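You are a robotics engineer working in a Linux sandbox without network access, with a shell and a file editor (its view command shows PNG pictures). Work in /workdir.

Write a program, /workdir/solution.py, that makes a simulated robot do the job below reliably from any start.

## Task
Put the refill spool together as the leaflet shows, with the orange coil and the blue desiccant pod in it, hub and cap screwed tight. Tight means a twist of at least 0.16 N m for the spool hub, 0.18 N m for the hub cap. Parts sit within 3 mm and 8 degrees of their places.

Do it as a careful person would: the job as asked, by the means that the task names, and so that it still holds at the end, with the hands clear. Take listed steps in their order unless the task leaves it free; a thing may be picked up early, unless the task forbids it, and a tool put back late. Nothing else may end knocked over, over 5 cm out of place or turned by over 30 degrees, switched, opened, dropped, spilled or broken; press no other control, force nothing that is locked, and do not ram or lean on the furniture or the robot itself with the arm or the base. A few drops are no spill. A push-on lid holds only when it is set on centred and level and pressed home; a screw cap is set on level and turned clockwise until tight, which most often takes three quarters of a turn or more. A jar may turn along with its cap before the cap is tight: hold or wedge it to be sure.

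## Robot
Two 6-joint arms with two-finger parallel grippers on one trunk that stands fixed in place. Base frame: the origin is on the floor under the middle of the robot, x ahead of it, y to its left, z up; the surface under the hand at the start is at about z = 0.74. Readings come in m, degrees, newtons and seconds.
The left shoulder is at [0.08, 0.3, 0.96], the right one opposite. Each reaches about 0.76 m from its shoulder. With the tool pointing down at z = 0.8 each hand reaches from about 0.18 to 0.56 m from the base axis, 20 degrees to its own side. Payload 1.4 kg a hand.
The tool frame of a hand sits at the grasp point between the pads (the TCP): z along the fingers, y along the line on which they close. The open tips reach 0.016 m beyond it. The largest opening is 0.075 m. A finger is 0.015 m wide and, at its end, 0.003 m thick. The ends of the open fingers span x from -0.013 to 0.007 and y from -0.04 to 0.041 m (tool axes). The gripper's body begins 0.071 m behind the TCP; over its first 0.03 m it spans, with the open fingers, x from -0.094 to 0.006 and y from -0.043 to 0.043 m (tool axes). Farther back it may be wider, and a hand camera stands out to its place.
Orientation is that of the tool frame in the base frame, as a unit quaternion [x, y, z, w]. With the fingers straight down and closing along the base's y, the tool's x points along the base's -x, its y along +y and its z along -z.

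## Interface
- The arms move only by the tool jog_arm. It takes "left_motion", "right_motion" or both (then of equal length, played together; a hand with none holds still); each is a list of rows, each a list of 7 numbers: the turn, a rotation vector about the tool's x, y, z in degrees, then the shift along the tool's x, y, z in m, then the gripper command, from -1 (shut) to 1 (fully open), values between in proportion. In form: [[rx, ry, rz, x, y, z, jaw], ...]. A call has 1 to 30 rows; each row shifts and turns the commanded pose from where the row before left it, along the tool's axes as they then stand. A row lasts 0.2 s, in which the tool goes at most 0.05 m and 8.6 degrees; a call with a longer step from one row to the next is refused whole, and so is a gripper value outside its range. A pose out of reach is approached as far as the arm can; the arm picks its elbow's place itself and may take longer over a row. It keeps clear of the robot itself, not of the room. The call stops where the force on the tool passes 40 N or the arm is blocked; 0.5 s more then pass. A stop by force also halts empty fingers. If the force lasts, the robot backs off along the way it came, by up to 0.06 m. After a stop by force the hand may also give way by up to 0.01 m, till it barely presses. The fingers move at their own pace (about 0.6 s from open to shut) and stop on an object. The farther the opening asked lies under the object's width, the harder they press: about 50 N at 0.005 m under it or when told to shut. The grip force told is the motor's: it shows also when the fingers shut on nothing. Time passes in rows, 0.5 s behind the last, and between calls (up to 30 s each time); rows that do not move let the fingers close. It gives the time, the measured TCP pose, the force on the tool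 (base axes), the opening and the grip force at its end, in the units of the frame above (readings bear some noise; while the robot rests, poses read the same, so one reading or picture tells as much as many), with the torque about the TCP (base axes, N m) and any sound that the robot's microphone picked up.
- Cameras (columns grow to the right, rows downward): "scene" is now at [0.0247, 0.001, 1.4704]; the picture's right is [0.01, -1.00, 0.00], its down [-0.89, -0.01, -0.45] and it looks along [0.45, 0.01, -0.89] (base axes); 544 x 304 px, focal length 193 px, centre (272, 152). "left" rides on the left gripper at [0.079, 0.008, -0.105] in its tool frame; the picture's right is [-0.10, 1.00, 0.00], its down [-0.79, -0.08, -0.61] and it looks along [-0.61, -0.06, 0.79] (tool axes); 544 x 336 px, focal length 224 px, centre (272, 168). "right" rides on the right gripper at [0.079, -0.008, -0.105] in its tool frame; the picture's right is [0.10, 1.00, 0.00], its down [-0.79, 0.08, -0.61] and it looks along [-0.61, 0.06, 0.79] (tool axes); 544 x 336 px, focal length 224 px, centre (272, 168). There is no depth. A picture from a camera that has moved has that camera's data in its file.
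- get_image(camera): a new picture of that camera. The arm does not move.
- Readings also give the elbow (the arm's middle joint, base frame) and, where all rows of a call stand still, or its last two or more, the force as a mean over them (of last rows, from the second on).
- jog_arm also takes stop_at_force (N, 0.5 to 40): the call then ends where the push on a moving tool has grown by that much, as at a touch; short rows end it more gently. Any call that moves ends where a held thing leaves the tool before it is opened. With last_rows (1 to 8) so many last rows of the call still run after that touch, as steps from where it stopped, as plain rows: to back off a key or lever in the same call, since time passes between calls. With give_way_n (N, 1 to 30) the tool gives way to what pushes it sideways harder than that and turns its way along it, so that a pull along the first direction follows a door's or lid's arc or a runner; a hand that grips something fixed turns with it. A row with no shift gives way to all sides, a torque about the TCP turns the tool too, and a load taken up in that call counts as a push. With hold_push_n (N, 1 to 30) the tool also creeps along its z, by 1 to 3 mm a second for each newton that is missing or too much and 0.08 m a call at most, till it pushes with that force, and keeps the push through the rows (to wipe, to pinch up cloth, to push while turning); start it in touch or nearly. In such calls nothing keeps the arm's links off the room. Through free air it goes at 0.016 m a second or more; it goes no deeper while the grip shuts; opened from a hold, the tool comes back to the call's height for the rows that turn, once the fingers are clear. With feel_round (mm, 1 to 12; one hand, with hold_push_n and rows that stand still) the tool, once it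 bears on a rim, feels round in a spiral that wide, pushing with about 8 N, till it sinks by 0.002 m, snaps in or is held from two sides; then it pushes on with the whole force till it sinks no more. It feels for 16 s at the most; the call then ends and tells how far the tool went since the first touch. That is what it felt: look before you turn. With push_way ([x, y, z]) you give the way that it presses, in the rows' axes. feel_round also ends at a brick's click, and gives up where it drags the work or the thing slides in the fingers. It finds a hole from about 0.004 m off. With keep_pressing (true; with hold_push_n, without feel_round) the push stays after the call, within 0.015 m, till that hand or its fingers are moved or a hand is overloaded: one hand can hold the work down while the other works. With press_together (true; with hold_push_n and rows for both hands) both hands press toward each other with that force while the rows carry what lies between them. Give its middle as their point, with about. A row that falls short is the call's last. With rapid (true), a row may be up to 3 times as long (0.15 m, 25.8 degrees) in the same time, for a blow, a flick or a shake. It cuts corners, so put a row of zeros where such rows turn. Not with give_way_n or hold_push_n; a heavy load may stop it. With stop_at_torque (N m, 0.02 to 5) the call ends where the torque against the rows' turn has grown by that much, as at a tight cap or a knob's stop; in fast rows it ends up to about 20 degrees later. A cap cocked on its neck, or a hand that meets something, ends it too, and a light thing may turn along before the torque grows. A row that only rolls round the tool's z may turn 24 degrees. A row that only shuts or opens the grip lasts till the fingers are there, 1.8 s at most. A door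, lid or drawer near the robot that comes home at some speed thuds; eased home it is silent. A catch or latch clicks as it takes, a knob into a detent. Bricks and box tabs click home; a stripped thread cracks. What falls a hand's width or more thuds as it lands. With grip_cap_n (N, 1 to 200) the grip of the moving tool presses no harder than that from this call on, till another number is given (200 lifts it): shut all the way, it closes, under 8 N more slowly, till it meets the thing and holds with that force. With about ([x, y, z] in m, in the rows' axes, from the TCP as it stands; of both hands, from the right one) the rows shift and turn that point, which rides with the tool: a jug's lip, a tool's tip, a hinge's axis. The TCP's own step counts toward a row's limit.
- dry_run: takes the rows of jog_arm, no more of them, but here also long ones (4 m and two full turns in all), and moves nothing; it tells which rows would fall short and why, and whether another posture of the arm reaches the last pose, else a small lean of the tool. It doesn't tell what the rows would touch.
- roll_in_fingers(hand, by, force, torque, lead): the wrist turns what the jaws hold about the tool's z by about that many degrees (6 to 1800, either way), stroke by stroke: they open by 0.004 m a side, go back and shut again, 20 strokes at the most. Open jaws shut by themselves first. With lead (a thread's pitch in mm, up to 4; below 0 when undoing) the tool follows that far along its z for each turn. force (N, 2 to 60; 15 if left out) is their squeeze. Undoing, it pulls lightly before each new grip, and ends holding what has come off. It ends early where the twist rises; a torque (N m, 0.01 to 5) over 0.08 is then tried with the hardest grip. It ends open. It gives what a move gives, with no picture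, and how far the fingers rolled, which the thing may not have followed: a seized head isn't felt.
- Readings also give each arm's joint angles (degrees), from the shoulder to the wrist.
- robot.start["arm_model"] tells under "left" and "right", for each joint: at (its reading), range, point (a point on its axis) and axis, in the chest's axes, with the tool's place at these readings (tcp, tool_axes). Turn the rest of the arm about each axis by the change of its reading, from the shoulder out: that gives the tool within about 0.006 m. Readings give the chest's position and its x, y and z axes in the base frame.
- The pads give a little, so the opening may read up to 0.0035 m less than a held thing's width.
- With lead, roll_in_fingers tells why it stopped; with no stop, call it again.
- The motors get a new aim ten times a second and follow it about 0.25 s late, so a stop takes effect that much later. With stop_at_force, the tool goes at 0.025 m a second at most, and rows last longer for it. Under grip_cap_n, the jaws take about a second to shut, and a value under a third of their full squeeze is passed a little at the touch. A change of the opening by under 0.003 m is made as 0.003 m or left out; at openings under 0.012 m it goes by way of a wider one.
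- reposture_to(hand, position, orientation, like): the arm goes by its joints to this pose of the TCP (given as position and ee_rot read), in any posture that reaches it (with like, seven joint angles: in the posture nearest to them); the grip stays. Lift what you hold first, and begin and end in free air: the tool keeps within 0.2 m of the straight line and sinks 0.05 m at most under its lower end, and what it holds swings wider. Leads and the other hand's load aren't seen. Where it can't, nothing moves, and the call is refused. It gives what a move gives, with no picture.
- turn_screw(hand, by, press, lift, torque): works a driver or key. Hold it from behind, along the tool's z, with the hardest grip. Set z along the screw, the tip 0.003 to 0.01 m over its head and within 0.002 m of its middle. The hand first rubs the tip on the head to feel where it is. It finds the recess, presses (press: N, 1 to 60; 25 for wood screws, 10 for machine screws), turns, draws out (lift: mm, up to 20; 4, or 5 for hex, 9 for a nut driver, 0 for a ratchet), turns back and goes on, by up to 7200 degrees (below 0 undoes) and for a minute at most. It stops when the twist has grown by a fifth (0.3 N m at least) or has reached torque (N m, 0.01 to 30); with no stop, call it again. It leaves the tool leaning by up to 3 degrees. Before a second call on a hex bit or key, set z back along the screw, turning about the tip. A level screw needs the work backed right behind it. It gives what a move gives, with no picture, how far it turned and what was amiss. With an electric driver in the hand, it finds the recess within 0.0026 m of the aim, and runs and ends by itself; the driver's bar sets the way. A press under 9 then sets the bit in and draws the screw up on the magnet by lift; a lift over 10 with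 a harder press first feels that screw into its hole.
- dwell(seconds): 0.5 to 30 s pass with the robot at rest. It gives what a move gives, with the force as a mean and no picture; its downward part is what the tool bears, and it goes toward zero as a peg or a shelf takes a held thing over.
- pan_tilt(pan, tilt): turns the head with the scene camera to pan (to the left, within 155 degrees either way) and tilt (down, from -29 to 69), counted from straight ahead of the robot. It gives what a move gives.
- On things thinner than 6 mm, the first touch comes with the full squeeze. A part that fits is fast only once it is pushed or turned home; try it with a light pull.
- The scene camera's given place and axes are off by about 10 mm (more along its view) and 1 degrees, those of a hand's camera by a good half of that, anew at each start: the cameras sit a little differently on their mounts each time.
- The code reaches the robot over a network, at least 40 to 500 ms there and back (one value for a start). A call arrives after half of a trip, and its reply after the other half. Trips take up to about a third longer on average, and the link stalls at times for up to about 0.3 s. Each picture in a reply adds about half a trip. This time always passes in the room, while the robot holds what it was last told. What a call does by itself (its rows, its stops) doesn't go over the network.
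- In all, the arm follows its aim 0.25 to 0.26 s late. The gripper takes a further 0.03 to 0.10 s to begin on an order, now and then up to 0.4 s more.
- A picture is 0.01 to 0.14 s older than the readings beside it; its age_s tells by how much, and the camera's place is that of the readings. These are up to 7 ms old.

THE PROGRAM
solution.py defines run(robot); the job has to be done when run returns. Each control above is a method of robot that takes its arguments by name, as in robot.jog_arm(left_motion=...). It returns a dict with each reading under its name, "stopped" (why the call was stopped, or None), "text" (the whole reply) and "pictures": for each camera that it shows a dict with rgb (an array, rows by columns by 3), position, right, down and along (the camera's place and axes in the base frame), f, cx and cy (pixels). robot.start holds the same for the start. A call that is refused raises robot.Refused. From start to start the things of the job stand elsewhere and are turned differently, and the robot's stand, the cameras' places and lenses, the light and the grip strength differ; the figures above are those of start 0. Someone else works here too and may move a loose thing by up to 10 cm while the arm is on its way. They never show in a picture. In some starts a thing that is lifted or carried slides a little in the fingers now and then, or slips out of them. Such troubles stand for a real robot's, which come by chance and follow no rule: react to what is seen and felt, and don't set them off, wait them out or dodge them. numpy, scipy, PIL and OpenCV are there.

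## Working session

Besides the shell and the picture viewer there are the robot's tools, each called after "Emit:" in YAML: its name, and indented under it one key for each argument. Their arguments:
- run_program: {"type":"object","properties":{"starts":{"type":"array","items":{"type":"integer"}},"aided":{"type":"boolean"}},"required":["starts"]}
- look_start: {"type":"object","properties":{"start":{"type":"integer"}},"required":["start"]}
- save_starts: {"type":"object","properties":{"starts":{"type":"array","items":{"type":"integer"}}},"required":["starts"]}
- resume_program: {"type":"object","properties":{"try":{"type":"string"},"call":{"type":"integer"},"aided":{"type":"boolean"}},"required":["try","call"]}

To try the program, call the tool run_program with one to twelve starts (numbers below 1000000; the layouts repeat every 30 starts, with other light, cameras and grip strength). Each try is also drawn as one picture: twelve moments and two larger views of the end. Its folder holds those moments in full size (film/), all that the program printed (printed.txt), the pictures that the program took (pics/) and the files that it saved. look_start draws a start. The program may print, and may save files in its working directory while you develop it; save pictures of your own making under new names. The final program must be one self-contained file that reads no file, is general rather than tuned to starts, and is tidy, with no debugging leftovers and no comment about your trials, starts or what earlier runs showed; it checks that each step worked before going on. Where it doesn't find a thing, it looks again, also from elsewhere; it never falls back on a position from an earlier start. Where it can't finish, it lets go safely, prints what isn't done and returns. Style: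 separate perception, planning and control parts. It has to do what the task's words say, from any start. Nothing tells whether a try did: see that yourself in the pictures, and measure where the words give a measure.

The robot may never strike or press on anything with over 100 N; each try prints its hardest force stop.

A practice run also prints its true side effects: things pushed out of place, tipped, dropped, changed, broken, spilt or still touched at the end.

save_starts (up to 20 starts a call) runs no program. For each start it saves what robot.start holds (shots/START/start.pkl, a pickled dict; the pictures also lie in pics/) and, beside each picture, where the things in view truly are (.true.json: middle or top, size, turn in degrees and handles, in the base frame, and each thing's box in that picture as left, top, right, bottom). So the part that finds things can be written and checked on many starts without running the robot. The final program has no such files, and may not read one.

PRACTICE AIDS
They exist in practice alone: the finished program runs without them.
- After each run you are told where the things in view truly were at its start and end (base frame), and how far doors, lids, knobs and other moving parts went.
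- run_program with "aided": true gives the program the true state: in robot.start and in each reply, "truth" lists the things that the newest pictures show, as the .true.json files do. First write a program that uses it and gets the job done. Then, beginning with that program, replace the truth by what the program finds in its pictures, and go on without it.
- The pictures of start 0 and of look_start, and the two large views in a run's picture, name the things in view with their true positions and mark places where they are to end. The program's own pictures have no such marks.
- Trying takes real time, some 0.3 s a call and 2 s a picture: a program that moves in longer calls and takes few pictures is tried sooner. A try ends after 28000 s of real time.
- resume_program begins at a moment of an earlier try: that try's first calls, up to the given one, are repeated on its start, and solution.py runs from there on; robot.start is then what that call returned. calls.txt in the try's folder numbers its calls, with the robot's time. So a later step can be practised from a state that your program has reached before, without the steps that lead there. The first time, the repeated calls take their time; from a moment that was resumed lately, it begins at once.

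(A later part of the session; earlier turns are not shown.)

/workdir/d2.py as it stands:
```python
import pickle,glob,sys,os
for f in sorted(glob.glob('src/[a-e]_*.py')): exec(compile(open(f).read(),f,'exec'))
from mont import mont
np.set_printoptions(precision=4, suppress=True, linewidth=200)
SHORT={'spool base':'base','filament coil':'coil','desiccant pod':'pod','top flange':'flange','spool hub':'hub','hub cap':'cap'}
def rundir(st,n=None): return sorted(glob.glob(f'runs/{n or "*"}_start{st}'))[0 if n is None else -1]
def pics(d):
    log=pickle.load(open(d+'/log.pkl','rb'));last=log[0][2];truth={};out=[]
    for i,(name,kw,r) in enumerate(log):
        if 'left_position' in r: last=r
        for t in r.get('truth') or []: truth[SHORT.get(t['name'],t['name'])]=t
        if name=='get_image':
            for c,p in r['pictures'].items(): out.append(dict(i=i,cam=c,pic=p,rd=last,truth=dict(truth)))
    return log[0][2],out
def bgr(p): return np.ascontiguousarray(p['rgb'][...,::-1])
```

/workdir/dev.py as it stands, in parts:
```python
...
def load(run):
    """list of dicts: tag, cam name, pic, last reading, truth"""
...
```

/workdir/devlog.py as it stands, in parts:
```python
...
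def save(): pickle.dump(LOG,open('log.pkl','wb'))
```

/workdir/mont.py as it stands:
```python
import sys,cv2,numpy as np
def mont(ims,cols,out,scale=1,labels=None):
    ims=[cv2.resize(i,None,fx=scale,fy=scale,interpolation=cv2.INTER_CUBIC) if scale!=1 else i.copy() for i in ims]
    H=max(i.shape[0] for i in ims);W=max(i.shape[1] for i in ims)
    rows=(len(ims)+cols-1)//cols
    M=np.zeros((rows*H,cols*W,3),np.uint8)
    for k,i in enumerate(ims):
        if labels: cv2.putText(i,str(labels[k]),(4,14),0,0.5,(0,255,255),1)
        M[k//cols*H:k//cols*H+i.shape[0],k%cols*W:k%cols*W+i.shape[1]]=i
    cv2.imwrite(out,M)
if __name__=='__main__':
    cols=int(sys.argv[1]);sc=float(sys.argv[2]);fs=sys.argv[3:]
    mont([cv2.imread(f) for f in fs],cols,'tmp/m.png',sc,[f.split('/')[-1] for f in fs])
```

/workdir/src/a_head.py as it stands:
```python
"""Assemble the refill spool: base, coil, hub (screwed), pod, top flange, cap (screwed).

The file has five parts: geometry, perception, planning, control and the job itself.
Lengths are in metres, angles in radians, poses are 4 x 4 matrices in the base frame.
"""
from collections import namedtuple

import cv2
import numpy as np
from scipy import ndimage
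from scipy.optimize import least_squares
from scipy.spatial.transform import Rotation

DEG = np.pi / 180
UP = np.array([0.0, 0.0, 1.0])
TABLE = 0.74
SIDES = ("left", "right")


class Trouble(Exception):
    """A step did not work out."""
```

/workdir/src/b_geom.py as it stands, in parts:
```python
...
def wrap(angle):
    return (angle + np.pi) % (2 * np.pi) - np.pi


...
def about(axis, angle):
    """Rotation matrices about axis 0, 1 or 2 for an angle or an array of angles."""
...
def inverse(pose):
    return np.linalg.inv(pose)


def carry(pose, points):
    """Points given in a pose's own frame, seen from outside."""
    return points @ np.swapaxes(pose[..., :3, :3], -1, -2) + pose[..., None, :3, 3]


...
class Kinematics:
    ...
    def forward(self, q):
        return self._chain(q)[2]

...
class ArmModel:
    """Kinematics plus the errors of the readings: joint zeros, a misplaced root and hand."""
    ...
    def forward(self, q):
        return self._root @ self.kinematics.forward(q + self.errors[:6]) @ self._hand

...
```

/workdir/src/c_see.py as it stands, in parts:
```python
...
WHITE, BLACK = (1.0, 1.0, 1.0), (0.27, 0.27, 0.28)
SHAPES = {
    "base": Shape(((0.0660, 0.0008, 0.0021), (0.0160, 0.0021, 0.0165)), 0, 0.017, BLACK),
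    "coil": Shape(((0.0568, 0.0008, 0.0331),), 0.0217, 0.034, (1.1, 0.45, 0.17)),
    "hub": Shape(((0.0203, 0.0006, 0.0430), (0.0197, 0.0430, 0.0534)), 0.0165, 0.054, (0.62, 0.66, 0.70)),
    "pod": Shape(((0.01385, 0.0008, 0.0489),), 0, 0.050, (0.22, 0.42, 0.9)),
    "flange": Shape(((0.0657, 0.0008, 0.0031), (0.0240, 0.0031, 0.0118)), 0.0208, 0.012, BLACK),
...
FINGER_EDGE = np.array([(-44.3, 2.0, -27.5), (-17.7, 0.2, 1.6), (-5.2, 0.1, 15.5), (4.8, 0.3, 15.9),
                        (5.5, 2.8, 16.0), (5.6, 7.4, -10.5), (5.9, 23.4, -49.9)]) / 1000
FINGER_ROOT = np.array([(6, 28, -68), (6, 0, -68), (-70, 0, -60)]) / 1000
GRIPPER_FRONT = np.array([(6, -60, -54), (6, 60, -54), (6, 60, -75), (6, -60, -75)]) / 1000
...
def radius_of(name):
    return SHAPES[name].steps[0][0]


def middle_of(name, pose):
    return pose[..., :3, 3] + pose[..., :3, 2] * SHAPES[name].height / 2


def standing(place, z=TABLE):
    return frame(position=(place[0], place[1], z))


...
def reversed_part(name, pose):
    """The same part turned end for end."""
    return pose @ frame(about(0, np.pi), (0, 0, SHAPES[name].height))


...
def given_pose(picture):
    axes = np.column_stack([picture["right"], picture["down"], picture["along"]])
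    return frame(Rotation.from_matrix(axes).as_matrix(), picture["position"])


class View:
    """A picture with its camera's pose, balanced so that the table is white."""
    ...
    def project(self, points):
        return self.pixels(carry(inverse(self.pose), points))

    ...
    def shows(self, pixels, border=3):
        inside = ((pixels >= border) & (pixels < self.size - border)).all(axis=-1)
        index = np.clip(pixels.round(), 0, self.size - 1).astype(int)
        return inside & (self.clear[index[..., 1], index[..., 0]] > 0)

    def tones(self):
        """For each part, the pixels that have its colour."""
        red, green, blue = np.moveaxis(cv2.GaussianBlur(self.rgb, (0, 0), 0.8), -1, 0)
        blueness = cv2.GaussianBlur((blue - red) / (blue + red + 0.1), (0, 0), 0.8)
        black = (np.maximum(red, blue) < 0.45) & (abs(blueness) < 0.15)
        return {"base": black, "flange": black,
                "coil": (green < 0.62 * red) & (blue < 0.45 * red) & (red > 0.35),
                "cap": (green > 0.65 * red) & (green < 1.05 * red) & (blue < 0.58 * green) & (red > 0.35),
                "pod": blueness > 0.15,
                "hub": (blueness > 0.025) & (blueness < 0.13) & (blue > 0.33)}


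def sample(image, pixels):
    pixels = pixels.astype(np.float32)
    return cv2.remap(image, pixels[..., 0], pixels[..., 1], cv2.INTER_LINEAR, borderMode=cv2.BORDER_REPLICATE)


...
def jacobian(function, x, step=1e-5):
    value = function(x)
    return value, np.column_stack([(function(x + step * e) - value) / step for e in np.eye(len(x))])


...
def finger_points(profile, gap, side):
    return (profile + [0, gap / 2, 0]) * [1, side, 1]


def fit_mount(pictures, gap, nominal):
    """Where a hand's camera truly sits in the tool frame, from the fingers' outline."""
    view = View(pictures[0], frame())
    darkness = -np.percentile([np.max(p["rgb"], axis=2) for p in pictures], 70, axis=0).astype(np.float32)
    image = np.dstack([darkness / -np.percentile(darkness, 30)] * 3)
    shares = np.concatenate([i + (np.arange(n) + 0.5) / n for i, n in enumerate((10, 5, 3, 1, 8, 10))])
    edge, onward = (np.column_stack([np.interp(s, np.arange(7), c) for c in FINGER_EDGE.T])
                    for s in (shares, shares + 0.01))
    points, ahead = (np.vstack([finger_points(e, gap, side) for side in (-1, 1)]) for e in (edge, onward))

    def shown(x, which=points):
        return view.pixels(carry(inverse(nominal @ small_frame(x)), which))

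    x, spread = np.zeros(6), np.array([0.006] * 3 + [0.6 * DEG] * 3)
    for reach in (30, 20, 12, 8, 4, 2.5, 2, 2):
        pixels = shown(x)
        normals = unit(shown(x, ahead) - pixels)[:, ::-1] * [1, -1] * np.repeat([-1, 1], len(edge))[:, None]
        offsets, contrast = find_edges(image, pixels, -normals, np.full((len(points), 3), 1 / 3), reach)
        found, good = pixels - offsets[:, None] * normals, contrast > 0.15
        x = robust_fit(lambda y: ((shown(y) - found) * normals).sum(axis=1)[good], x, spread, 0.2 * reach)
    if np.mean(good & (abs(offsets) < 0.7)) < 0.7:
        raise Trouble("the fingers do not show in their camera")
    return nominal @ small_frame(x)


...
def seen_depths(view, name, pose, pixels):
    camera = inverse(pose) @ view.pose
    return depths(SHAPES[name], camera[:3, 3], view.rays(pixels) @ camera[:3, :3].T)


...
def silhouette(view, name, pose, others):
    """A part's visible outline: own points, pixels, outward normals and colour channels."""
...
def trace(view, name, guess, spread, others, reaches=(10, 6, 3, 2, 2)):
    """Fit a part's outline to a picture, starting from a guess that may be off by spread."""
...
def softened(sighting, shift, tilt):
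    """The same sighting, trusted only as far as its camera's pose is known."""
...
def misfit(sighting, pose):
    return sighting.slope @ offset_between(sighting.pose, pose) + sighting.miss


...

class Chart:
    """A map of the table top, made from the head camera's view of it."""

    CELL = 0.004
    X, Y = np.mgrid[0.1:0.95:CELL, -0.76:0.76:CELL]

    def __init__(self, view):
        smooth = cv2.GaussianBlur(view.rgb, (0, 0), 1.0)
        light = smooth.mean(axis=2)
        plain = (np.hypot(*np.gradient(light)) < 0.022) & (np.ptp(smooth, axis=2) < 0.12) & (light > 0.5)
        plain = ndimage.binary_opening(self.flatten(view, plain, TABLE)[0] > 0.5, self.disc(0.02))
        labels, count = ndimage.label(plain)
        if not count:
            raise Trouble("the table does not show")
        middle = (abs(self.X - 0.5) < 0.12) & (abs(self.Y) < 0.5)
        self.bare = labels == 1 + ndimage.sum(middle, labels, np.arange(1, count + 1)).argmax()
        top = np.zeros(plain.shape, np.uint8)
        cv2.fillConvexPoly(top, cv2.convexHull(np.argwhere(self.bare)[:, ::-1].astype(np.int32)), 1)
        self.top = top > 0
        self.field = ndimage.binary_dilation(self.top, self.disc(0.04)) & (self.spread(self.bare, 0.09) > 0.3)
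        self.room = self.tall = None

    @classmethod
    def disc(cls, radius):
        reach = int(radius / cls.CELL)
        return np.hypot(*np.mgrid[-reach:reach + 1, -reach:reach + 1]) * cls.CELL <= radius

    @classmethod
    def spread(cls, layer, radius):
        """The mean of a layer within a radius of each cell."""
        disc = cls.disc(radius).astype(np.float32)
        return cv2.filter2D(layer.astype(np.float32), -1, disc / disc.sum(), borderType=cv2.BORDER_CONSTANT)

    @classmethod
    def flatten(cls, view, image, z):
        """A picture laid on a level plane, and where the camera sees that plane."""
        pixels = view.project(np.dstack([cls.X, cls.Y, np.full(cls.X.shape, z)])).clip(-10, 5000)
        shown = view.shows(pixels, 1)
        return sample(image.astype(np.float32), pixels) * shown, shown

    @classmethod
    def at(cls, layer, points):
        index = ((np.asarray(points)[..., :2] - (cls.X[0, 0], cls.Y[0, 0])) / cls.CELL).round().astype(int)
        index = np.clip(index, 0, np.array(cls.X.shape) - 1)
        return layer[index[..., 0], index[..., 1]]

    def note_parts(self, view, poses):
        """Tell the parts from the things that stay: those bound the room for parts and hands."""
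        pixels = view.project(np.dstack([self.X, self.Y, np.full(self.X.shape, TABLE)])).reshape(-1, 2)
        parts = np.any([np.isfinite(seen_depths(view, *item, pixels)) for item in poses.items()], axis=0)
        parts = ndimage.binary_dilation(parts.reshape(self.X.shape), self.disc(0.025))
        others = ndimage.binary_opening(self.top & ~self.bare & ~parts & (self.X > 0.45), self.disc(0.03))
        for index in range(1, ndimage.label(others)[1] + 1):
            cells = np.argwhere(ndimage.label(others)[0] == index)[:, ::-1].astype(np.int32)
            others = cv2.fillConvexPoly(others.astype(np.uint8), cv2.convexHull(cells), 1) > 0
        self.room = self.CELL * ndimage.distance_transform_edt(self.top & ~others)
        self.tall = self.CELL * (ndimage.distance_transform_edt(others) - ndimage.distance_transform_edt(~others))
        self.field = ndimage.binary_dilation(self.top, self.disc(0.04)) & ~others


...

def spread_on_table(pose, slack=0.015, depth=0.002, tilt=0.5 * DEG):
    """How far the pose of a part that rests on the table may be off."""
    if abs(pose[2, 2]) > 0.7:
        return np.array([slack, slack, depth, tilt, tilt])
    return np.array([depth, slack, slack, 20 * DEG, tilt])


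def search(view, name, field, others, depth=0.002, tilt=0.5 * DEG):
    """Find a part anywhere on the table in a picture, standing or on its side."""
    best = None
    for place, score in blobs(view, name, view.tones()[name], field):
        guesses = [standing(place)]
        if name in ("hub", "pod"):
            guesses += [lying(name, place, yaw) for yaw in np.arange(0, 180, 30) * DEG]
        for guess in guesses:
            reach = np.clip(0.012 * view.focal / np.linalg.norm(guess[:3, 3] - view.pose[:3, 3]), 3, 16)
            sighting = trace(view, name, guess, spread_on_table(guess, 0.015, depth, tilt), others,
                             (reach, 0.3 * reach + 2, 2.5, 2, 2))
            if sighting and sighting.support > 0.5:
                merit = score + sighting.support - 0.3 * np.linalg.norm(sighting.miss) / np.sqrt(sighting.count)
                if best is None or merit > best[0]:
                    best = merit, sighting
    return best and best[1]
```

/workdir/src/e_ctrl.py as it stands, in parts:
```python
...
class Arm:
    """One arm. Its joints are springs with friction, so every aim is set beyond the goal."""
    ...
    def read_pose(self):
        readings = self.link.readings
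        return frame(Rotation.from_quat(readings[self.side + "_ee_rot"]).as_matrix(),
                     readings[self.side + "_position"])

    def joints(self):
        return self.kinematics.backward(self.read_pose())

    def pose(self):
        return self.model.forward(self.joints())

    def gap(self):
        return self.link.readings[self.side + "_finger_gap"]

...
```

View /workdir/tmp/m.png

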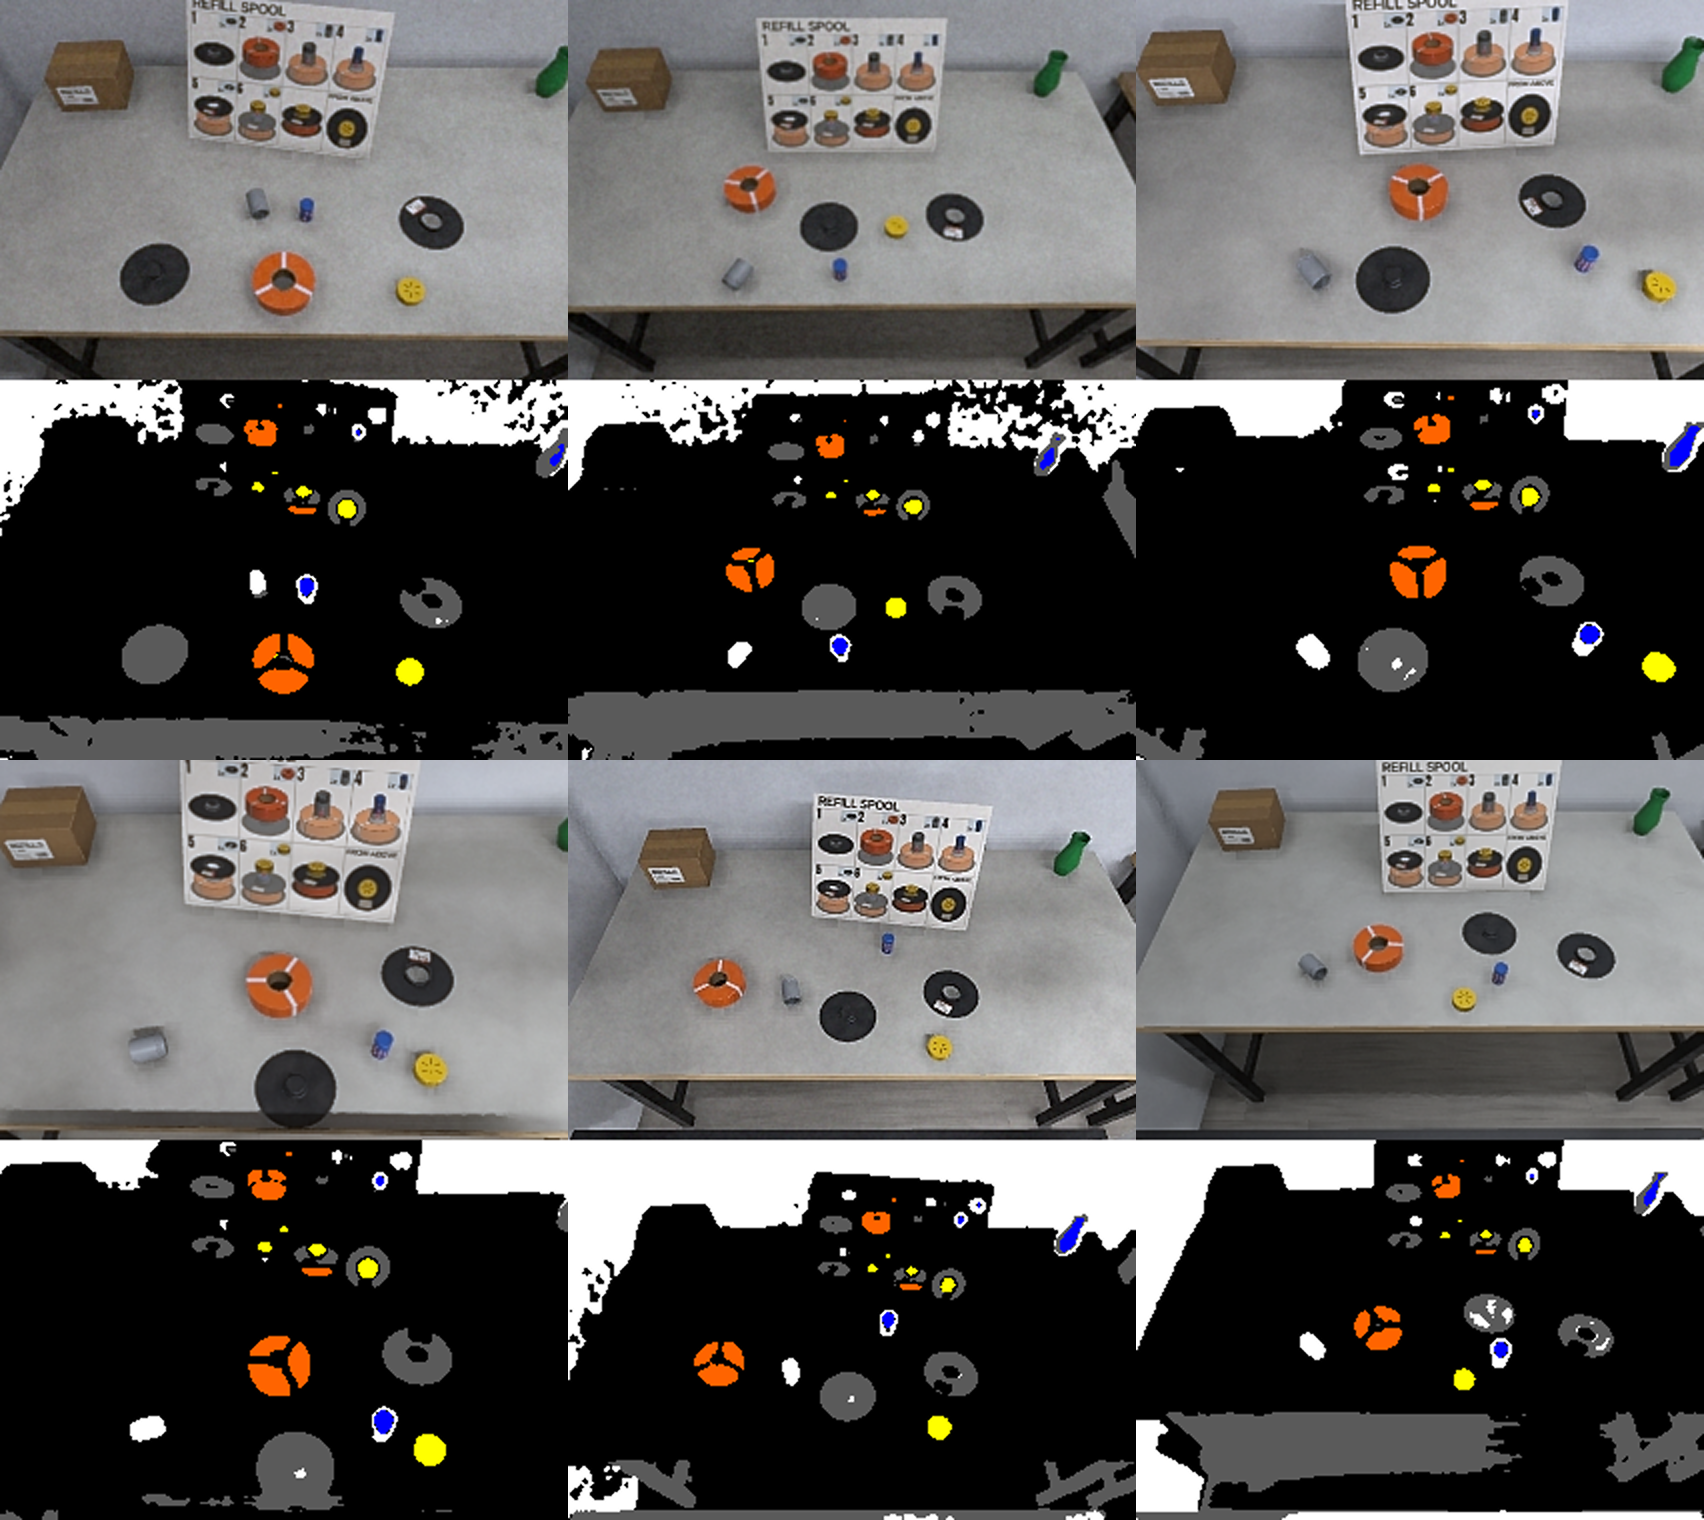

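```bash
cd /workdir && python3 - <<'EOF'
s=open('src/c_see.py').read()
i=s.index('class Chart:');j=s.index('def spread_on_table')
s=s[:i]+'''class Chart:
    """A map of the table top from the head camera: where parts may be, and what else stands there."""

    CELL = 0.004
    X, Y = np.mgrid[0.1:0.95:CELL, -0.68:0.68:CELL]

    def __init__(self, view, poses):
        light = cv2.GaussianBlur(view.rgb.mean(axis=2), (0, 0), 1.0)
        plain = view.tones["table"] & (np.hypot(*np.gradient(light)) < 0.022)
        plain = ndimage.binary_opening(self.flatten(view, plain, TABLE)[0] > 0.5, self.disc(0.02))
        among_parts = abs(self.X - np.median([pose[0, 3] for pose in poses.values()])) < 0.03
        bare = ndimage.binary_propagation(plain & among_parts & (abs(self.Y) < 0.5), mask=plain)
        if not bare.any():
            raise Trouble("the table does not show")
        top = self.hull(bare)
        pixels = view.project(np.dstack([self.X, self.Y, np.full(self.X.shape, TABLE)])).reshape(-1, 2)
        parts = np.any([np.isfinite(seen_depths(view, *item, pixels)) for item in poses.items()], axis=0)
        parts = ndimage.binary_dilation(parts.reshape(self.X.shape), self.disc(0.025))
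        labels, _ = ndimage.label(ndimage.binary_opening(top & ~bare & ~parts, self.disc(0.03)))
        things = np.zeros(top.shape, bool)
        for label in np.unique(labels[(self.X > 0.8) & (labels > 0)]):
            things |= self.hull(labels == label)
        self.field = ndimage.binary_dilation(top, self.disc(0.04)) & ~ndimage.binary_erosion(things, self.disc(0.02))
        self.room = self.CELL * ndimage.distance_transform_edt(np.pad(top & ~things, 1))[1:-1, 1:-1]
        self.clearance = self.CELL * (ndimage.distance_transform_edt(~things) - ndimage.distance_transform_edt(things))

    @classmethod
    def disc(cls, radius):
        reach = int(radius / cls.CELL)
        return np.hypot(*np.mgrid[-reach:reach + 1, -reach:reach + 1]) * cls.CELL <= radius

    @staticmethod
    def hull(layer):
        cells = np.argwhere(layer)[:, ::-1].astype(np.int32)
        return cv2.fillConvexPoly(np.zeros(layer.shape, np.uint8), cv2.convexHull(cells), 1) > 0

    @classmethod
    def flatten(cls, view, image, z):
        """A picture laid on a level plane, and where the camera sees that plane."""
        pixels = view.project(np.dstack([cls.X, cls.Y, np.full(cls.X.shape, z)])).clip(-10, 5000)
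        shown = view.shows(pixels, 1).astype(np.float32)
        return sample(image.astype(np.float32), pixels) * shown, shown

    @classmethod
    def at(cls, layer, points):
        index = ((np.asarray(points)[..., :2] - (cls.X[0, 0], cls.Y[0, 0])) / cls.CELL).round().astype(int)
        index = np.clip(index, 0, np.array(cls.X.shape) - 1)
        return layer[index[..., 0], index[..., 1]]


def blobs(view, name, field, count=2):
    """The likeliest places of a part on the table, by its colour and size."""
    shape, radius = SHAPES[name], max(radius_of(name), 0.018)
    z = TABLE + min(shape.height / 2, 0.022) * (shape.colour != BLACK)
    (tone, shown), (table, _) = (Chart.flatten(view, view.tones[key], z) for key in (name, "table"))

    def share(layer, inner, outer):
        kernel = Chart.disc(outer).astype(np.float32)
        kernel -= np.pad(Chart.disc(inner), int(outer / Chart.CELL) - int(inner / Chart.CELL))
        sums = [cv2.filter2D(a, -1, kernel / kernel.sum(), borderType=cv2.BORDER_CONSTANT) for a in (layer, shown)]
        return sums[0] / np.maximum(sums[1], 0.3)

    wide, ring = radius > 0.05, (radius + 0.008, radius + 0.022)
    score = share(tone, 0.026 * wide, radius) - 0.6 * share(tone, *ring) - 0.4 * (1 - share(table, *ring))
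    if wide:
        score -= 0.4 * abs(share(tone, 0, 0.013) - (shape.bore == 0))
    score *= field
    places = []
    while len(places) < count and score.max() > 0.35:
        best = np.unravel_index(score.argmax(), score.shape)
        places.append((np.array([Chart.X[best], Chart.Y[best]]), float(score[best])))
        score[np.hypot(Chart.X - Chart.X[best], Chart.Y - Chart.Y[best]) < radius + 0.015] = 0
    return places


def survey(view, names, field):
    """Rough places of parts in a wide view; no two of them get the same spot."""
    options = sorted(((score, name, place) for name in names for place, score in blobs(view, name, field)),
                     key=lambda option: -option[0])
    places = {}
    for score, name, place in options:
        taken = any(np.linalg.norm(place - spot) < max(radius_of(name), radius_of(other), 0.025)
                    for other, spot in places.items())
        if score > 0.45 and name not in places and not taken:
            places[name] = place
    return places


'''+s[j:]
i=s.index('    def tones(self):');j=s.index('def sample(')
s=s[:i]+'''    @cached_property
    def tones(self):
        """For the table and for each part, the pixels that have its colour."""
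        red, green, blue = np.moveaxis(cv2.GaussianBlur(self.rgb, (0, 0), 0.8), -1, 0)
        blueness = cv2.GaussianBlur((blue - red) / (blue + red + 0.1), (0, 0), 0.8)
        black = (np.maximum(red, blue) < 0.45) & (abs(blueness) < 0.15)
        pod = (blueness > 0.15) & (blue > green)
        return {"base": black, "flange": black, "pod": pod,
                "coil": (green < 0.62 * red) & (blue < 0.45 * red) & (red > 0.35),
                "cap": (green > 0.65 * red) & (green < 1.05 * red) & (blue < 0.58 * green) & (red > 0.35),
                "hub": (blueness > 0.025) & (blue > 0.33) & ~ndimage.binary_dilation(pod, iterations=4),
                "table": (blueness < 0.025) & (blueness > -0.07) & (green > 0.5)}


'''+s[j:]
s=s.replace("blobs(view, name, view.tones()[name], field)","blobs(view, name, field)")
s+='''def calibrate(models, shots, places):
    """Fit the arms' errors and the parts' places to sightings: (side, joints, mount, sighting)."""
    sides, names = list(models), list(places)
    shots = [(*shot[:3], softened(shot[3], 0.0005, 0.15 * DEG)) for shot in shots]
    spread = np.concatenate([ArmModel.SPREAD] * len(sides) + [np.full(2 * len(names), 0.03)])
    middle = np.concatenate([np.zeros(18 * len(sides))] + [places[name] for name in names])

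    def unpack(x):
        errors, spots = np.split(middle + x * spread, [18 * len(sides)])
        return ({side: ArmModel(models[side].kinematics, e) for side, e in zip(sides, errors.reshape(-1, 18))},
                dict(zip(names, spots.reshape(-1, 2))))

    def residuals(x):
        fitted, spots = unpack(x)
        return np.concatenate([
            misfit(s, s.view.pose @ inverse(fitted[side].forward(q) @ mount) @ standing(spots[s.name]))
            for side, q, mount, s in shots])

    x = np.concatenate([models[side].errors for side in sides] + [places[name] for name in names])
    x = (x - middle) / spread
    for tolerance in (30, 10, 4, 3):
        miss, slope = jacobian(residuals, x, 1e-4)
        weights = np.repeat(1 / (1 + (miss.reshape(-1, 5) ** 2).sum(axis=1) / tolerance ** 2), 5)
        x -= np.linalg.solve(slope.T @ (slope * weights[:, None]) + np.eye(len(x)), slope.T @ (weights * miss) + x)
    return (*unpack(x), np.linalg.norm(residuals(x).reshape(-1, 5), axis=1))


def hand_view(picture, tool, mount, gap):
    """The view of a hand's camera, with the gripper masked out."""
    profile = np.vstack([FINGER_EDGE, FINGER_ROOT])
    covered = [finger_points(profile, gap, side) for side in (-1, 1)] + [GRIPPER_FRONT]
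    return View(picture, tool @ mount, [carry(inverse(mount), points) for points in covered])


'''
open('src/c_see.py','w').write(s)
h=open('src/a_head.py').read().replace("from collections import namedtuple\n","from collections import namedtuple\nfrom functools import cached_property\n")
open('src/a_head.py','w').write(h)
EOF
cat > t1.py <<'EOF'
from d2 import *
import time
ims=[];t0=time.time();E=[]
for st in range(30,60):
    s,P=pics(rundir(st));p=P[0];v=View(p['pic'],given_pose(p['pic']))
    pl=survey(v,SHAPES,Chart.X<.85);line=''
    e={n:pl[n]-p['truth'][n]['centre'][:2] for n in pl};m=np.median(list(e.values()),0);E.append(m)
    for n in SHAPES:
        if n not in pl: line+=f' {n}:NONE'
        elif np.linalg.norm(e[n]-m)>.02: line+=f' {n}:{((e[n]-m)*1000).round()}'
    ch=Chart(v,{n:standing(x) for n,x in pl.items()})
    if line: print(st,line)
    im=np.dstack([ch.field*120,np.clip(ch.room*2500,0,255),(ch.clearance<0)*255]).astype(np.uint8)
    for n,x in pl.items(): cv2.circle(im,(int((x[1]+.68)/.004),int((x[0]-.1)/.004)),int(radius_of(n)/.004),(0,0,0),1)
    ims.append(im[::-1,::-1].copy())
print(time.time()-t0,np.mean(E,0),np.std(E,0))
mont(ims,6,'tmp/m.png',.7,list(range(30,60)))
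EOF
python3 t1.py
```

```text
55  hub:[ 4. 21.]
56  pod:[  8. -20.]
58  hub:[ 1. 22.]
8.945423126220703 [0.0072 0.0049] [0.0111 0.0096]
```

View /workdir/tmp/m.png

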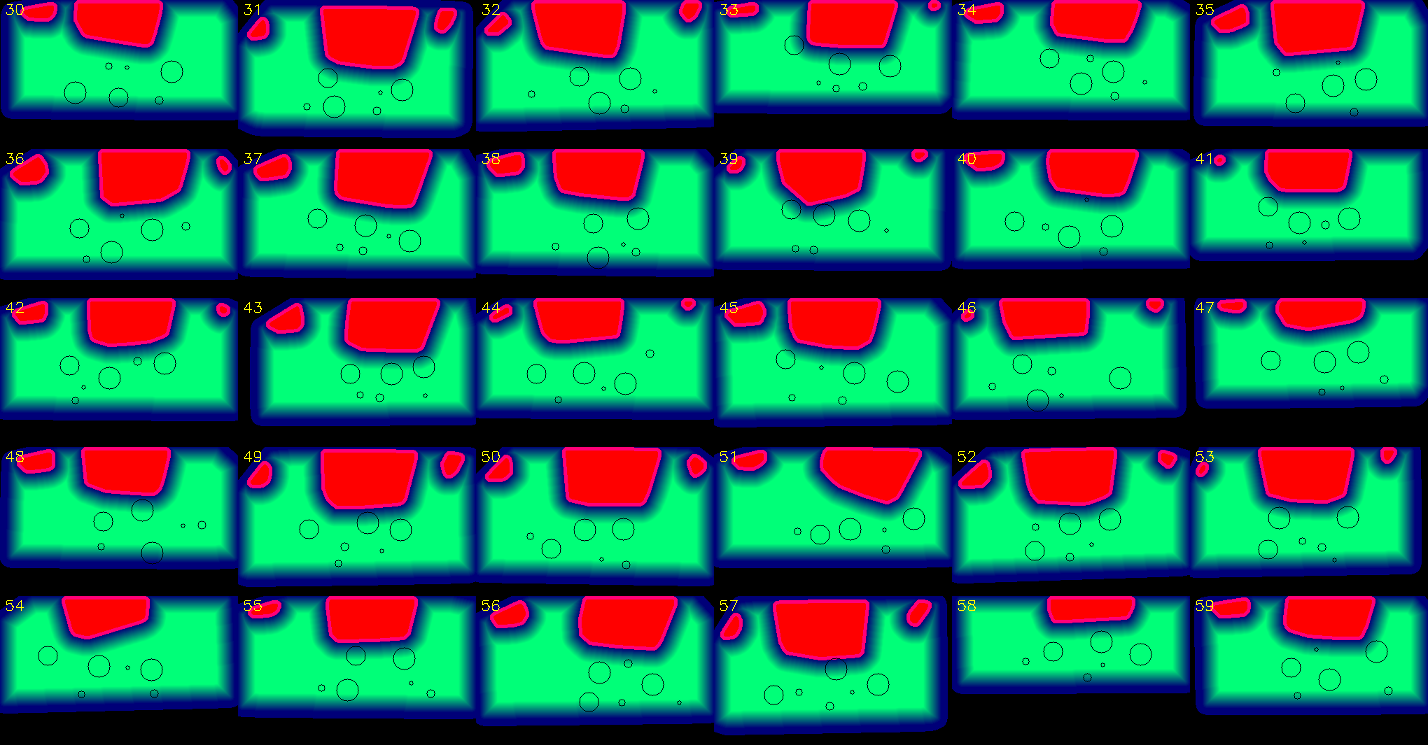

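```bash
cd /workdir && cat > t3.py <<'EOF'
from d2 import *
import time
class FakeLink:
    def __init__(s,start): s.robot=s;s.start=start;s.readings=start
def process(st):
    t0=time.time()
    s,P=pics(rundir(st));v=View(P[0]['pic'],given_pose(P[0]['pic']));pl=survey(v,SHAPES,Chart.X<.85);ch=Chart(v,{n:standing(x) for n,x in pl.items()})
    L=FakeLink(s);A={h:Arm(L,h) for h in SIDES};M={};F=[];line=''
    for h in SIDES:
        ps=[p for p in P if p['cam']==h][1:]
        L.readings=ps[0]['rd'];nom=inverse(A[h].read_pose())@given_pose(ps[0]['pic'])
        try: M[h]=fit_mount([p['pic'] for p in ps],A[h].gap(),nom)
        except Trouble as e: line+=' MOUNTFAIL';M[h]=nom
        line+=f' m{((M[h]-nom)[:3,3]*1000).round().astype(int)}'
        for p in ps: L.readings=p['rd'];F.append((h,A[h].joints(),p))
    big=('base','coil','flange');shots=[]
    for h,q,p in F:
        v=hand_view(p['pic'],A[h].model.forward(q),M[h],.075)
        for n in big:
            g=search(v,n,np.hypot(Chart.X-pl[n][0],Chart.Y-pl[n][1])<.085,{},.025,4*DEG)
            if g and g.count>60 and g.support>.7: shots.append((h,q,M[h],g))
    n1=len(shots);t1=time.time()
    models,spots,err=calibrate({h:A[h].model for h in SIDES},shots,{n:pl[n] for n in big})
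    shots=[];e1=err
    for h,q,p in F:
        v=hand_view(p['pic'],models[h].forward(q),M[h],.075);o={n:standing(spots.get(n,pl[n])) for n in pl}
        for n in big:
            g=trace(v,n,o[n],spread_on_table(o[n],.003,.003,1*DEG),o,(5,3,2,2))
            if g and g.count>60 and g.support>.7: shots.append((h,q,M[h],g))
    models,spots,err=calibrate(models,shots,spots)
    T=P[-1]['truth'];e=np.array([spots[n]-T[n]['centre'][:2] for n in big])*1000
    print(st,line,n1,'%.1f %.1f|'%(np.median(e1),e1.max()),[sum(s[0]==h for s in shots) for h in SIDES],'%.1f %.1f'%(np.median(err),err.max()),'off',e.mean(0).round(),'rel',abs(e-e.mean(0)).max().round(1),'t %.0f %.0f'%(t1-t0,time.time()-t1),flush=True)
    pickle.dump(dict(M=M,errors={h:models[h].errors for h in SIDES},spots=spots,pl=pl),open(f'tmp/cal{st}.pkl','wb'))
if __name__=='__main__':
    for st in map(int,sys.argv[1:]): process(st)
EOF
export OMP_NUM_THREADS=1 OPENBLAS_NUM_THREADS=1; (python3 t3.py $(seq 30 44) > tmp/a.txt 2>&1 & python3 t3.py $(seq 45 59) > tmp/b.txt 2>&1; wait); cat tmp/a.txt tmp/b.txt
```

```text
30  MOUNTFAIL m[0 0 0] MOUNTFAIL m[0 0 0] 20 1.8 4.5| [16, 14] 1.9 4.6 off [-6. -2.] rel 1.2 t 3 1
31  MOUNTFAIL m[0 0 0] MOUNTFAIL m[0 0 0] 15 1.5 2.3| [16, 13] 2.2 4.0 off [-10.   0.] rel 2.6 t 3 1
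32  MOUNTFAIL m[0 0 0] MOUNTFAIL m[0 0 0] 25 2.1 6.2| [22, 17] 2.2 7.0 off [-5.  2.] rel 0.9 t 3 2
33  MOUNTFAIL m[0 0 0] MOUNTFAIL m[0 0 0] 35 1.5 3.8| [21, 21] 1.6 4.1 off [ 3. -3.] rel 2.1 t 3 2
34  MOUNTFAIL m[0 0 0] MOUNTFAIL m[0 0 0] 24 1.4 3.1| [18, 24] 1.6 3.6 off [-3. -1.] rel 0.4 t 3 1
35  MOUNTFAIL m[0 0 0] MOUNTFAIL m[0 0 0] 25 1.7 5.2| [15, 17] 1.7 4.5 off [-3.  6.] rel 0.9 t 3 1
36  MOUNTFAIL m[0 0 0] MOUNTFAIL m[0 0 0] 22 1.8 4.2| [20, 15] 1.8 5.5 off [1. 5.] rel 1.4 t 3 1
37  MOUNTFAIL m[0 0 0] MOUNTFAIL m[0 0 0] 23 1.7 6.3| [19, 16] 1.7 5.8 off [ 2. -3.] rel 2.6 t 3 1
38  MOUNTFAIL m[0 0 0] MOUNTFAIL m[0 0 0] 26 2.2 8.1| [16, 17] 1.9 7.0 off [ 5. -3.] rel 1.7 t 3 1
39  MOUNTFAIL m[0 0 0] MOUNTFAIL m[0 0 0] 36 1.7 4.2| [22, 19] 1.8 3.9 off [7. 3.] rel 1.0 t 3 1
40  MOUNTFAIL m[0 0 0] MOUNTFAIL m[0 0 0] 30 1.7 11.8| [18, 15] 1.8 11.5 off [ 2. -2.] rel 1.0 t 3 1
41  MOUNTFAIL m[0 0 0] MOUNTFAIL m[0 0 0] 22 1.9 3.9| [22, 18] 1.9 4.0 off [-13.   5.] rel 1.4 t 2 1
42  MOUNTFAIL m[0 0 0] MOUNTFAIL m[0 0 0] 20 1.6 5.0| [18, 15] 2.1 6.6 off [-11.  -5.] rel 2.7 t 3 1
43  MOUNTFAIL m[0 0 0] MOUNTFAIL m[0 0 0] 24 1.8 7.5| [24, 18] 1.8 7.7 off [-7. -4.] rel 1.0 t 3 1
44  MOUNTFAIL m[0 0 0] MOUNTFAIL m[0 0 0] 24 1.7 3.5| [19, 15] 1.7 4.7 off [-7. -0.] rel 0.7 t 3 1
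45  MOUNTFAIL m[0 0 0] MOUNTFAIL m[0 0 0] 18 2.2 4.5| [15, 14] 2.0 4.8 off [-13.  -5.] rel 3.5 t 3 1
46  MOUNTFAIL m[0 0 0] MOUNTFAIL m[0 0 0] 16 1.7 7.9| [14, 10] 2.1 5.6 off [-8.  1.] rel 1.9 t 3 1
47  MOUNTFAIL m[0 0 0] MOUNTFAIL m[0 0 0] 33 1.5 3.0| [19, 23] 1.6 2.9 off [-2. -0.] rel 2.4 t 3 2
48  MOUNTFAIL m[0 0 0] MOUNTFAIL m[0 0 0] 24 1.9 4.5| [22, 18] 2.2 5.0 off [-4.  4.] rel 1.0 t 3 2
49  MOUNTFAIL m[0 0 0] MOUNTFAIL m[0 0 0] 28 1.5 4.4| [18, 19] 1.6 5.7 off [-4.  2.] rel 1.3 t 3 1
50  MOUNTFAIL m[0 0 0] MOUNTFAIL m[0 0 0] 29 2.1 4.4| [16, 16] 2.2 4.5 off [2. 0.] rel 0.9 t 3 1
51  MOUNTFAIL m[0 0 0] MOUNTFAIL m[0 0 0] 20 1.5 5.0| [19, 15] 1.7 4.9 off [ 1. -3.] rel 1.2 t 3 1
52  MOUNTFAIL m[0 0 0] MOUNTFAIL m[0 0 0] 29 1.6 3.6| [22, 16] 2.0 3.9 off [8. 0.] rel 1.1 t 3 1
53  MOUNTFAIL m[0 0 0] MOUNTFAIL m[0 0 0] 30 1.9 6.4| [18, 18] 1.9 4.2 off [ 7. -2.] rel 2.4 t 3 1
54  MOUNTFAIL m[0 0 0] MOUNTFAIL m[0 0 0] 26 2.0 4.4| [16, 18] 2.1 4.3 off [4. 5.] rel 0.8 t 3 1
55  MOUNTFAIL m[0 0 0] MOUNTFAIL m[0 0 0] 26 2.0 10.6| [23, 14] 1.7 4.7 off [0. 7.] rel 2.0 t 2 1
56  MOUNTFAIL m[0 0 0] MOUNTFAIL m[0 0 0] 35 2.3 24.1| [23, 19] 2.2 5.2 off [ 7. -2.] rel 1.0 t 3 2
57  MOUNTFAIL m[0 0 0] MOUNTFAIL m[0 0 0] 23 2.1 9.8| [15, 16] 2.2 10.7 off [-0. -6.] rel 2.4 t 3 1
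58  MOUNTFAIL m[0 0 0] MOUNTFAIL m[0 0 0] 27 1.6 3.2| [22, 14] 1.5 3.9 off [-1.  1.] rel 2.2 t 3 1
59  MOUNTFAIL m[0 0 0] MOUNTFAIL m[0 0 0] 32 1.6 12.0| [22, 17] 1.7 5.4 off [ 6. -2.] rel 0.6 t 3 1
```

```bash
cd /workdir && sed -i 's/find_edges(image, pixels, -normals,/find_edges(image, pixels, normals,/; s/found, good = pixels - offsets\[:, None\] \* normals, contrast > 0.15/found, good = pixels + offsets[:, None] * normals, contrast > 0.15/' src/c_see.py
export OMP_NUM_THREADS=1 OPENBLAS_NUM_THREADS=1; (python3 t3.py $(seq 30 44) > tmp/a.txt 2>&1 & python3 t3.py $(seq 45 59) > tmp/b.txt 2>&1; wait); cat tmp/a.txt tmp/b.txt | cut -c1-100
```

```text
30  m[ 6  1 -7] m[ 5 -6  4] 24 2.0 36.9| [17, 14] 2.0 3.7 off [-6. -2.] rel 0.8 t 3 1
31  m[3 2 1] m[ 3 -1  0] 16 1.3 51.9| [16, 13] 2.0 4.0 off [-10.  -0.] rel 2.4 t 3 1
32  m[-3 -5  1] m[ 9  3 -3] 24 1.6 3.9| [21, 18] 2.1 6.0 off [-5.  1.] rel 0.9 t 3 2
33  m[ 5 -1 -1] m[ 0  1 -1] 34 1.5 4.0| [21, 20] 1.6 4.1 off [ 0. -2.] rel 0.4 t 3 2
34  m[-2  0  6] m[ 0 -4 -3] 25 1.4 2.7| [18, 24] 1.7 3.5 off [-3. -2.] rel 0.4 t 3 1
35  m[-5  1  3] m[ 0  5 -8] 22 1.5 4.4| [15, 17] 1.7 4.4 off [-3.  6.] rel 0.8 t 3 1
36  m[-4 -3 -2] m[ 0 -4 -6] 22 1.8 4.5| [19, 15] 1.9 5.5 off [1. 4.] rel 1.4 t 3 1
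37  m[5 3 3] m[12  1 -2] 25 1.7 5.5| [19, 17] 1.7 3.2 off [ 2. -2.] rel 2.4 t 3 1
38  m[-1 -1 13] m[ 7 -4 -3] 25 2.0 8.9| [18, 18] 1.8 6.2 off [ 5. -3.] rel 1.6 t 2 1
39  m[-6 -2  8] m[ 3  0 -9] 35 1.6 4.3| [21, 18] 1.7 4.4 off [7. 2.] rel 1.1 t 3 2
40  m[ 1 -4 -4] m[ 0 -3  5] 28 1.7 11.5| [17, 15] 1.7 11.3 off [ 2. -2.] rel 1.2 t 3 1
41  m[1 3 4] m[-9  4  4] 24 1.9 3.9| [22, 18] 2.0 4.3 off [-12.   6.] rel 1.9 t 3 1
42  m[-9 -3  6] m[-4  3  7] 20 1.7 3.0| [16, 15] 2.0 5.7 off [-10.  -5.] rel 2.5 t 3 1
43  m[-5 -1 -3] m[10 -3  0] 25 1.4 6.1| [24, 18] 1.7 6.3 off [-7. -5.] rel 0.7 t 3 2
44  m[ 4 -1 -3] m[-2  0  8] 26 1.6 3.5| [19, 15] 1.6 4.8 off [-7. -0.] rel 0.9 t 3 1
45  m[2 4 1] m[ 2 -6 -1] 19 2.3 22.9| [16, 15] 1.8 4.7 off [-13.  -5.] rel 3.2 t 3 1
46  m[  6   4 -13] m[ 4 -5 -4] 14 1.7 3.2| [14, 10] 2.0 4.5 off [-9.  1.] rel 2.0 t 3 1
47  m[ 7  1 -2] m[ 8  1 -4] 34 1.5 3.5| [19, 23] 1.6 2.9 off [-3.  0.] rel 2.1 t 3 2
48  m[-1 -3 -2] m[ 3 -5 -6] 25 1.8 5.4| [22, 18] 2.1 4.8 off [-4.  3.] rel 1.0 t 3 2
49  m[-10   2   8] m[ 3 -3 -4] 27 1.5 4.5| [18, 19] 1.5 5.5 off [-2.  1.] rel 1.6 t 3 1
50  m[ 1 -2  1] m[-7  4  4] 26 1.9 3.7| [16, 16] 1.9 4.0 off [2. 0.] rel 0.9 t 3 1
51  m[2 2 3] m[1 3 2] 19 1.3 4.8| [19, 15] 1.7 5.3 off [ 2. -3.] rel 1.4 t 3 1
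52  m[ 5  1 -1] m[ 2 -1  2] 28 2.0 4.9| [23, 16] 2.0 4.7 off [7. 1.] rel 1.1 t 3 1
53  m[ 5  5 -7] m[2 1 3] 30 2.1 8.1| [19, 18] 2.0 3.9 off [ 7. -1.] rel 2.4 t 3 1
54  m[-9 -2  2] m[ 4 -3 -3] 26 1.7 4.4| [16, 18] 2.0 4.9 off [4. 5.] rel 1.2 t 3 1
55  m[ 2  3 -3] m[  5  -2 -11] 25 1.8 10.8| [22, 14] 1.7 3.6 off [-0.  6.] rel 2.0 t 3 2
56  m[ 5  2 -5] m[ 4 -2 -9] 34 2.1 6.0| [23, 19] 2.1 5.0 off [ 6. -2.] rel 1.1 t 3 2
57  m[2 1 4] m[1 4 6] 23 1.9 11.1| [15, 16] 2.1 11.6 off [-1. -5.] rel 2.3 t 3 1
58  m[-3  3 -5] m[-4  0  4] 25 1.4 3.0| [22, 15] 1.4 3.9 off [-0.  1.] rel 2.2 t 3 1
59  m[-6 -6 -3] m[0 1 2] 31 1.7 4.8| [23, 17] 1.6 4.6 off [ 6. -3.] rel 0.7 t 3 2
```

```bash
cd /workdir && python3 - <<'EOF'
s=open('src/c_see.py').read()
i=s.index('def calibrate(')
s=s[:i]+'''def thread_marks(view, pose):
    """How plainly ring lines show next to the hub's bottom and next to its top."""
    eye = (inverse(pose) @ view.pose)[:3, 3]
    height = SHAPES["hub"].height
    turns = about(2, np.arctan2(eye[1], eye[0]) + np.linspace(-50, 50, 21) * DEG)
    marks = []
    for heights in (np.arange(0.002, 0.014, 0.00025), height - np.arange(0.002, 0.014, 0.00025)):
        points = (turns @ (0.0199, 0, 0))[:, None] + np.outer(heights, UP)
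        pixels = view.project(carry(pose, points.reshape(-1, 3))).reshape(len(turns), -1, 2)
        light = np.log(sample(view.rgb, pixels).mean(axis=2) + 0.05)[view.shows(pixels).all(axis=1)]
        if len(light) < 6:
            return None
        profile = light.mean(axis=0)
        ripple = profile - ndimage.gaussian_filter1d(profile, 4, mode="nearest")
        marks.append(ripple[5:-3].std())
    return marks


'''+s[i:]
open('src/c_see.py','w').write(s)
EOF
cat > t4.py <<'EOF'
from d2 import *
from t3 import FakeLink
ims=[]
def draw(v,n,pose,o,col=(0,255,0),k=4,W=50):
    pts,px,nr,ch=silhouette(v,n,pose,{a:b for a,b in o.items() if a!=n})
    c=v.project(middle_of(n,pose)[None])[0];x0,y0=np.clip(c-W,0,v.size-2*W).astype(int)
    im=cv2.resize(np.clip(v.rgb[y0:y0+2*W,x0:x0+2*W,::-1]*170,0,255).astype(np.uint8),None,fx=k,fy=k,interpolation=cv2.INTER_CUBIC)
    for p in px: cv2.circle(im,tuple((((p-[x0,y0])+.5)*k).astype(int)),1,col,-1)
    return im
if __name__=='__main__':
  out=[]
  for st in range(30,60):
    s,P=pics(rundir(st));C=pickle.load(open(f'tmp/cal{st}.pkl','rb'));L=FakeLink(s);A={h:Arm(L,h) for h in SIDES}
    for h in SIDES: A[h].model=ArmModel(A[h].kinematics,C['errors'][h])
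    o={n:standing(x) for n,x in C['spots'].items()};line='';T=P[-1]['truth'];off=np.mean([C['spots'][n]-T[n]['centre'][:2] for n in C['spots']],0)
    for p in P[2:]:
        h=p['cam'];L.readings=p['rd'];v=hand_view(p['pic'],A[h].pose(),C['M'][h],.075)
        c=np.r_[T['hub']['centre'][:2]+off,.76];u=v.project(c[None])[0];d=np.linalg.norm(c-v.pose[:3,3])
        if d>.3 or abs(u[0]-272)>150 or not 35<u[1]<125: continue
        g=search(v,'hub',np.hypot(Chart.X-c[0],Chart.Y-c[1])<.13,o)
        if g is None: line+=' NONE';out.append([st]+[np.nan]*7);continue
        m=thread_marks(v,g.pose);ps=g.pose if m[1]>m[0] else reversed_part('hub',g.pose)
        g=trace(v,'hub',ps,spread_on_table(ps,.003),o,(2,2))
        yaw=wrap(np.arctan2(g.pose[1,2],g.pose[0,2])-T['hub']['yaw']*DEG)/DEG
        out.append([st,yaw,*((middle_of('hub',g.pose)-c)*1000),g.support,min(m)*100,max(m)*100])
        if len(ims)<12 and (abs(g.pose[2,2])>.5 or g.support<.75 or max(m)<2*min(m) or st%10==0): ims.append(draw(v,'hub',g.pose,o))
  out=np.array(out);np.save('tmp/hub.npy',out)
  print(len(out),np.isnan(out[:,1]).sum());o=out[~np.isnan(out[:,1])]
  print(np.percentile(o[:,2:],[0,10,50,90,100],axis=0).round(2))
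  print(' '.join(f'{int(s)}:'+','.join('%d'%y for y in o[o[:,0]==s,1]) for s in range(30,60)))
  print(np.sort(o[:,7]/o[:,6]).round(1)[:15])
  mont(ims,4,'tmp/m.png')
EOF
python3 t4.py
```

```text
96 29
[[-4.75 -8.56 -9.93  0.44  0.04  0.13]
 [-2.89 -1.47 -5.06  0.55  0.07  0.37]
 [ 0.04  1.77 -1.23  0.72  0.12  1.79]
 [ 4.47  4.96  2.78  0.86  0.27  4.86]
 [12.38 21.96  5.16  0.96  1.79 10.01]]
30:-179,179,-177 31:0,0 32:0,-2 33:-2,0,-8,0 34:-179,-7 35: 36:0,1 37:-2,-1 38:0,-6 39:0,-1 40:0,-179,0,0 41:0,0 42:-1,-1 43:-3,-4,-10,-4 44:3,-2 45:0,0 46:0,1 47:3 48:0,4 49:-1,3,0,0 50:-2,0 51:0,5 52:4,-2 53:0 54:0,1 55:-3,-178 56:-1,-2,2 57:0 58:0,-1,0,0 59:0,0
[1.  1.1 1.3 1.4 1.5 2.  2.  2.1 3.2 3.7 3.8 4.3 4.3 4.7 4.9]
```

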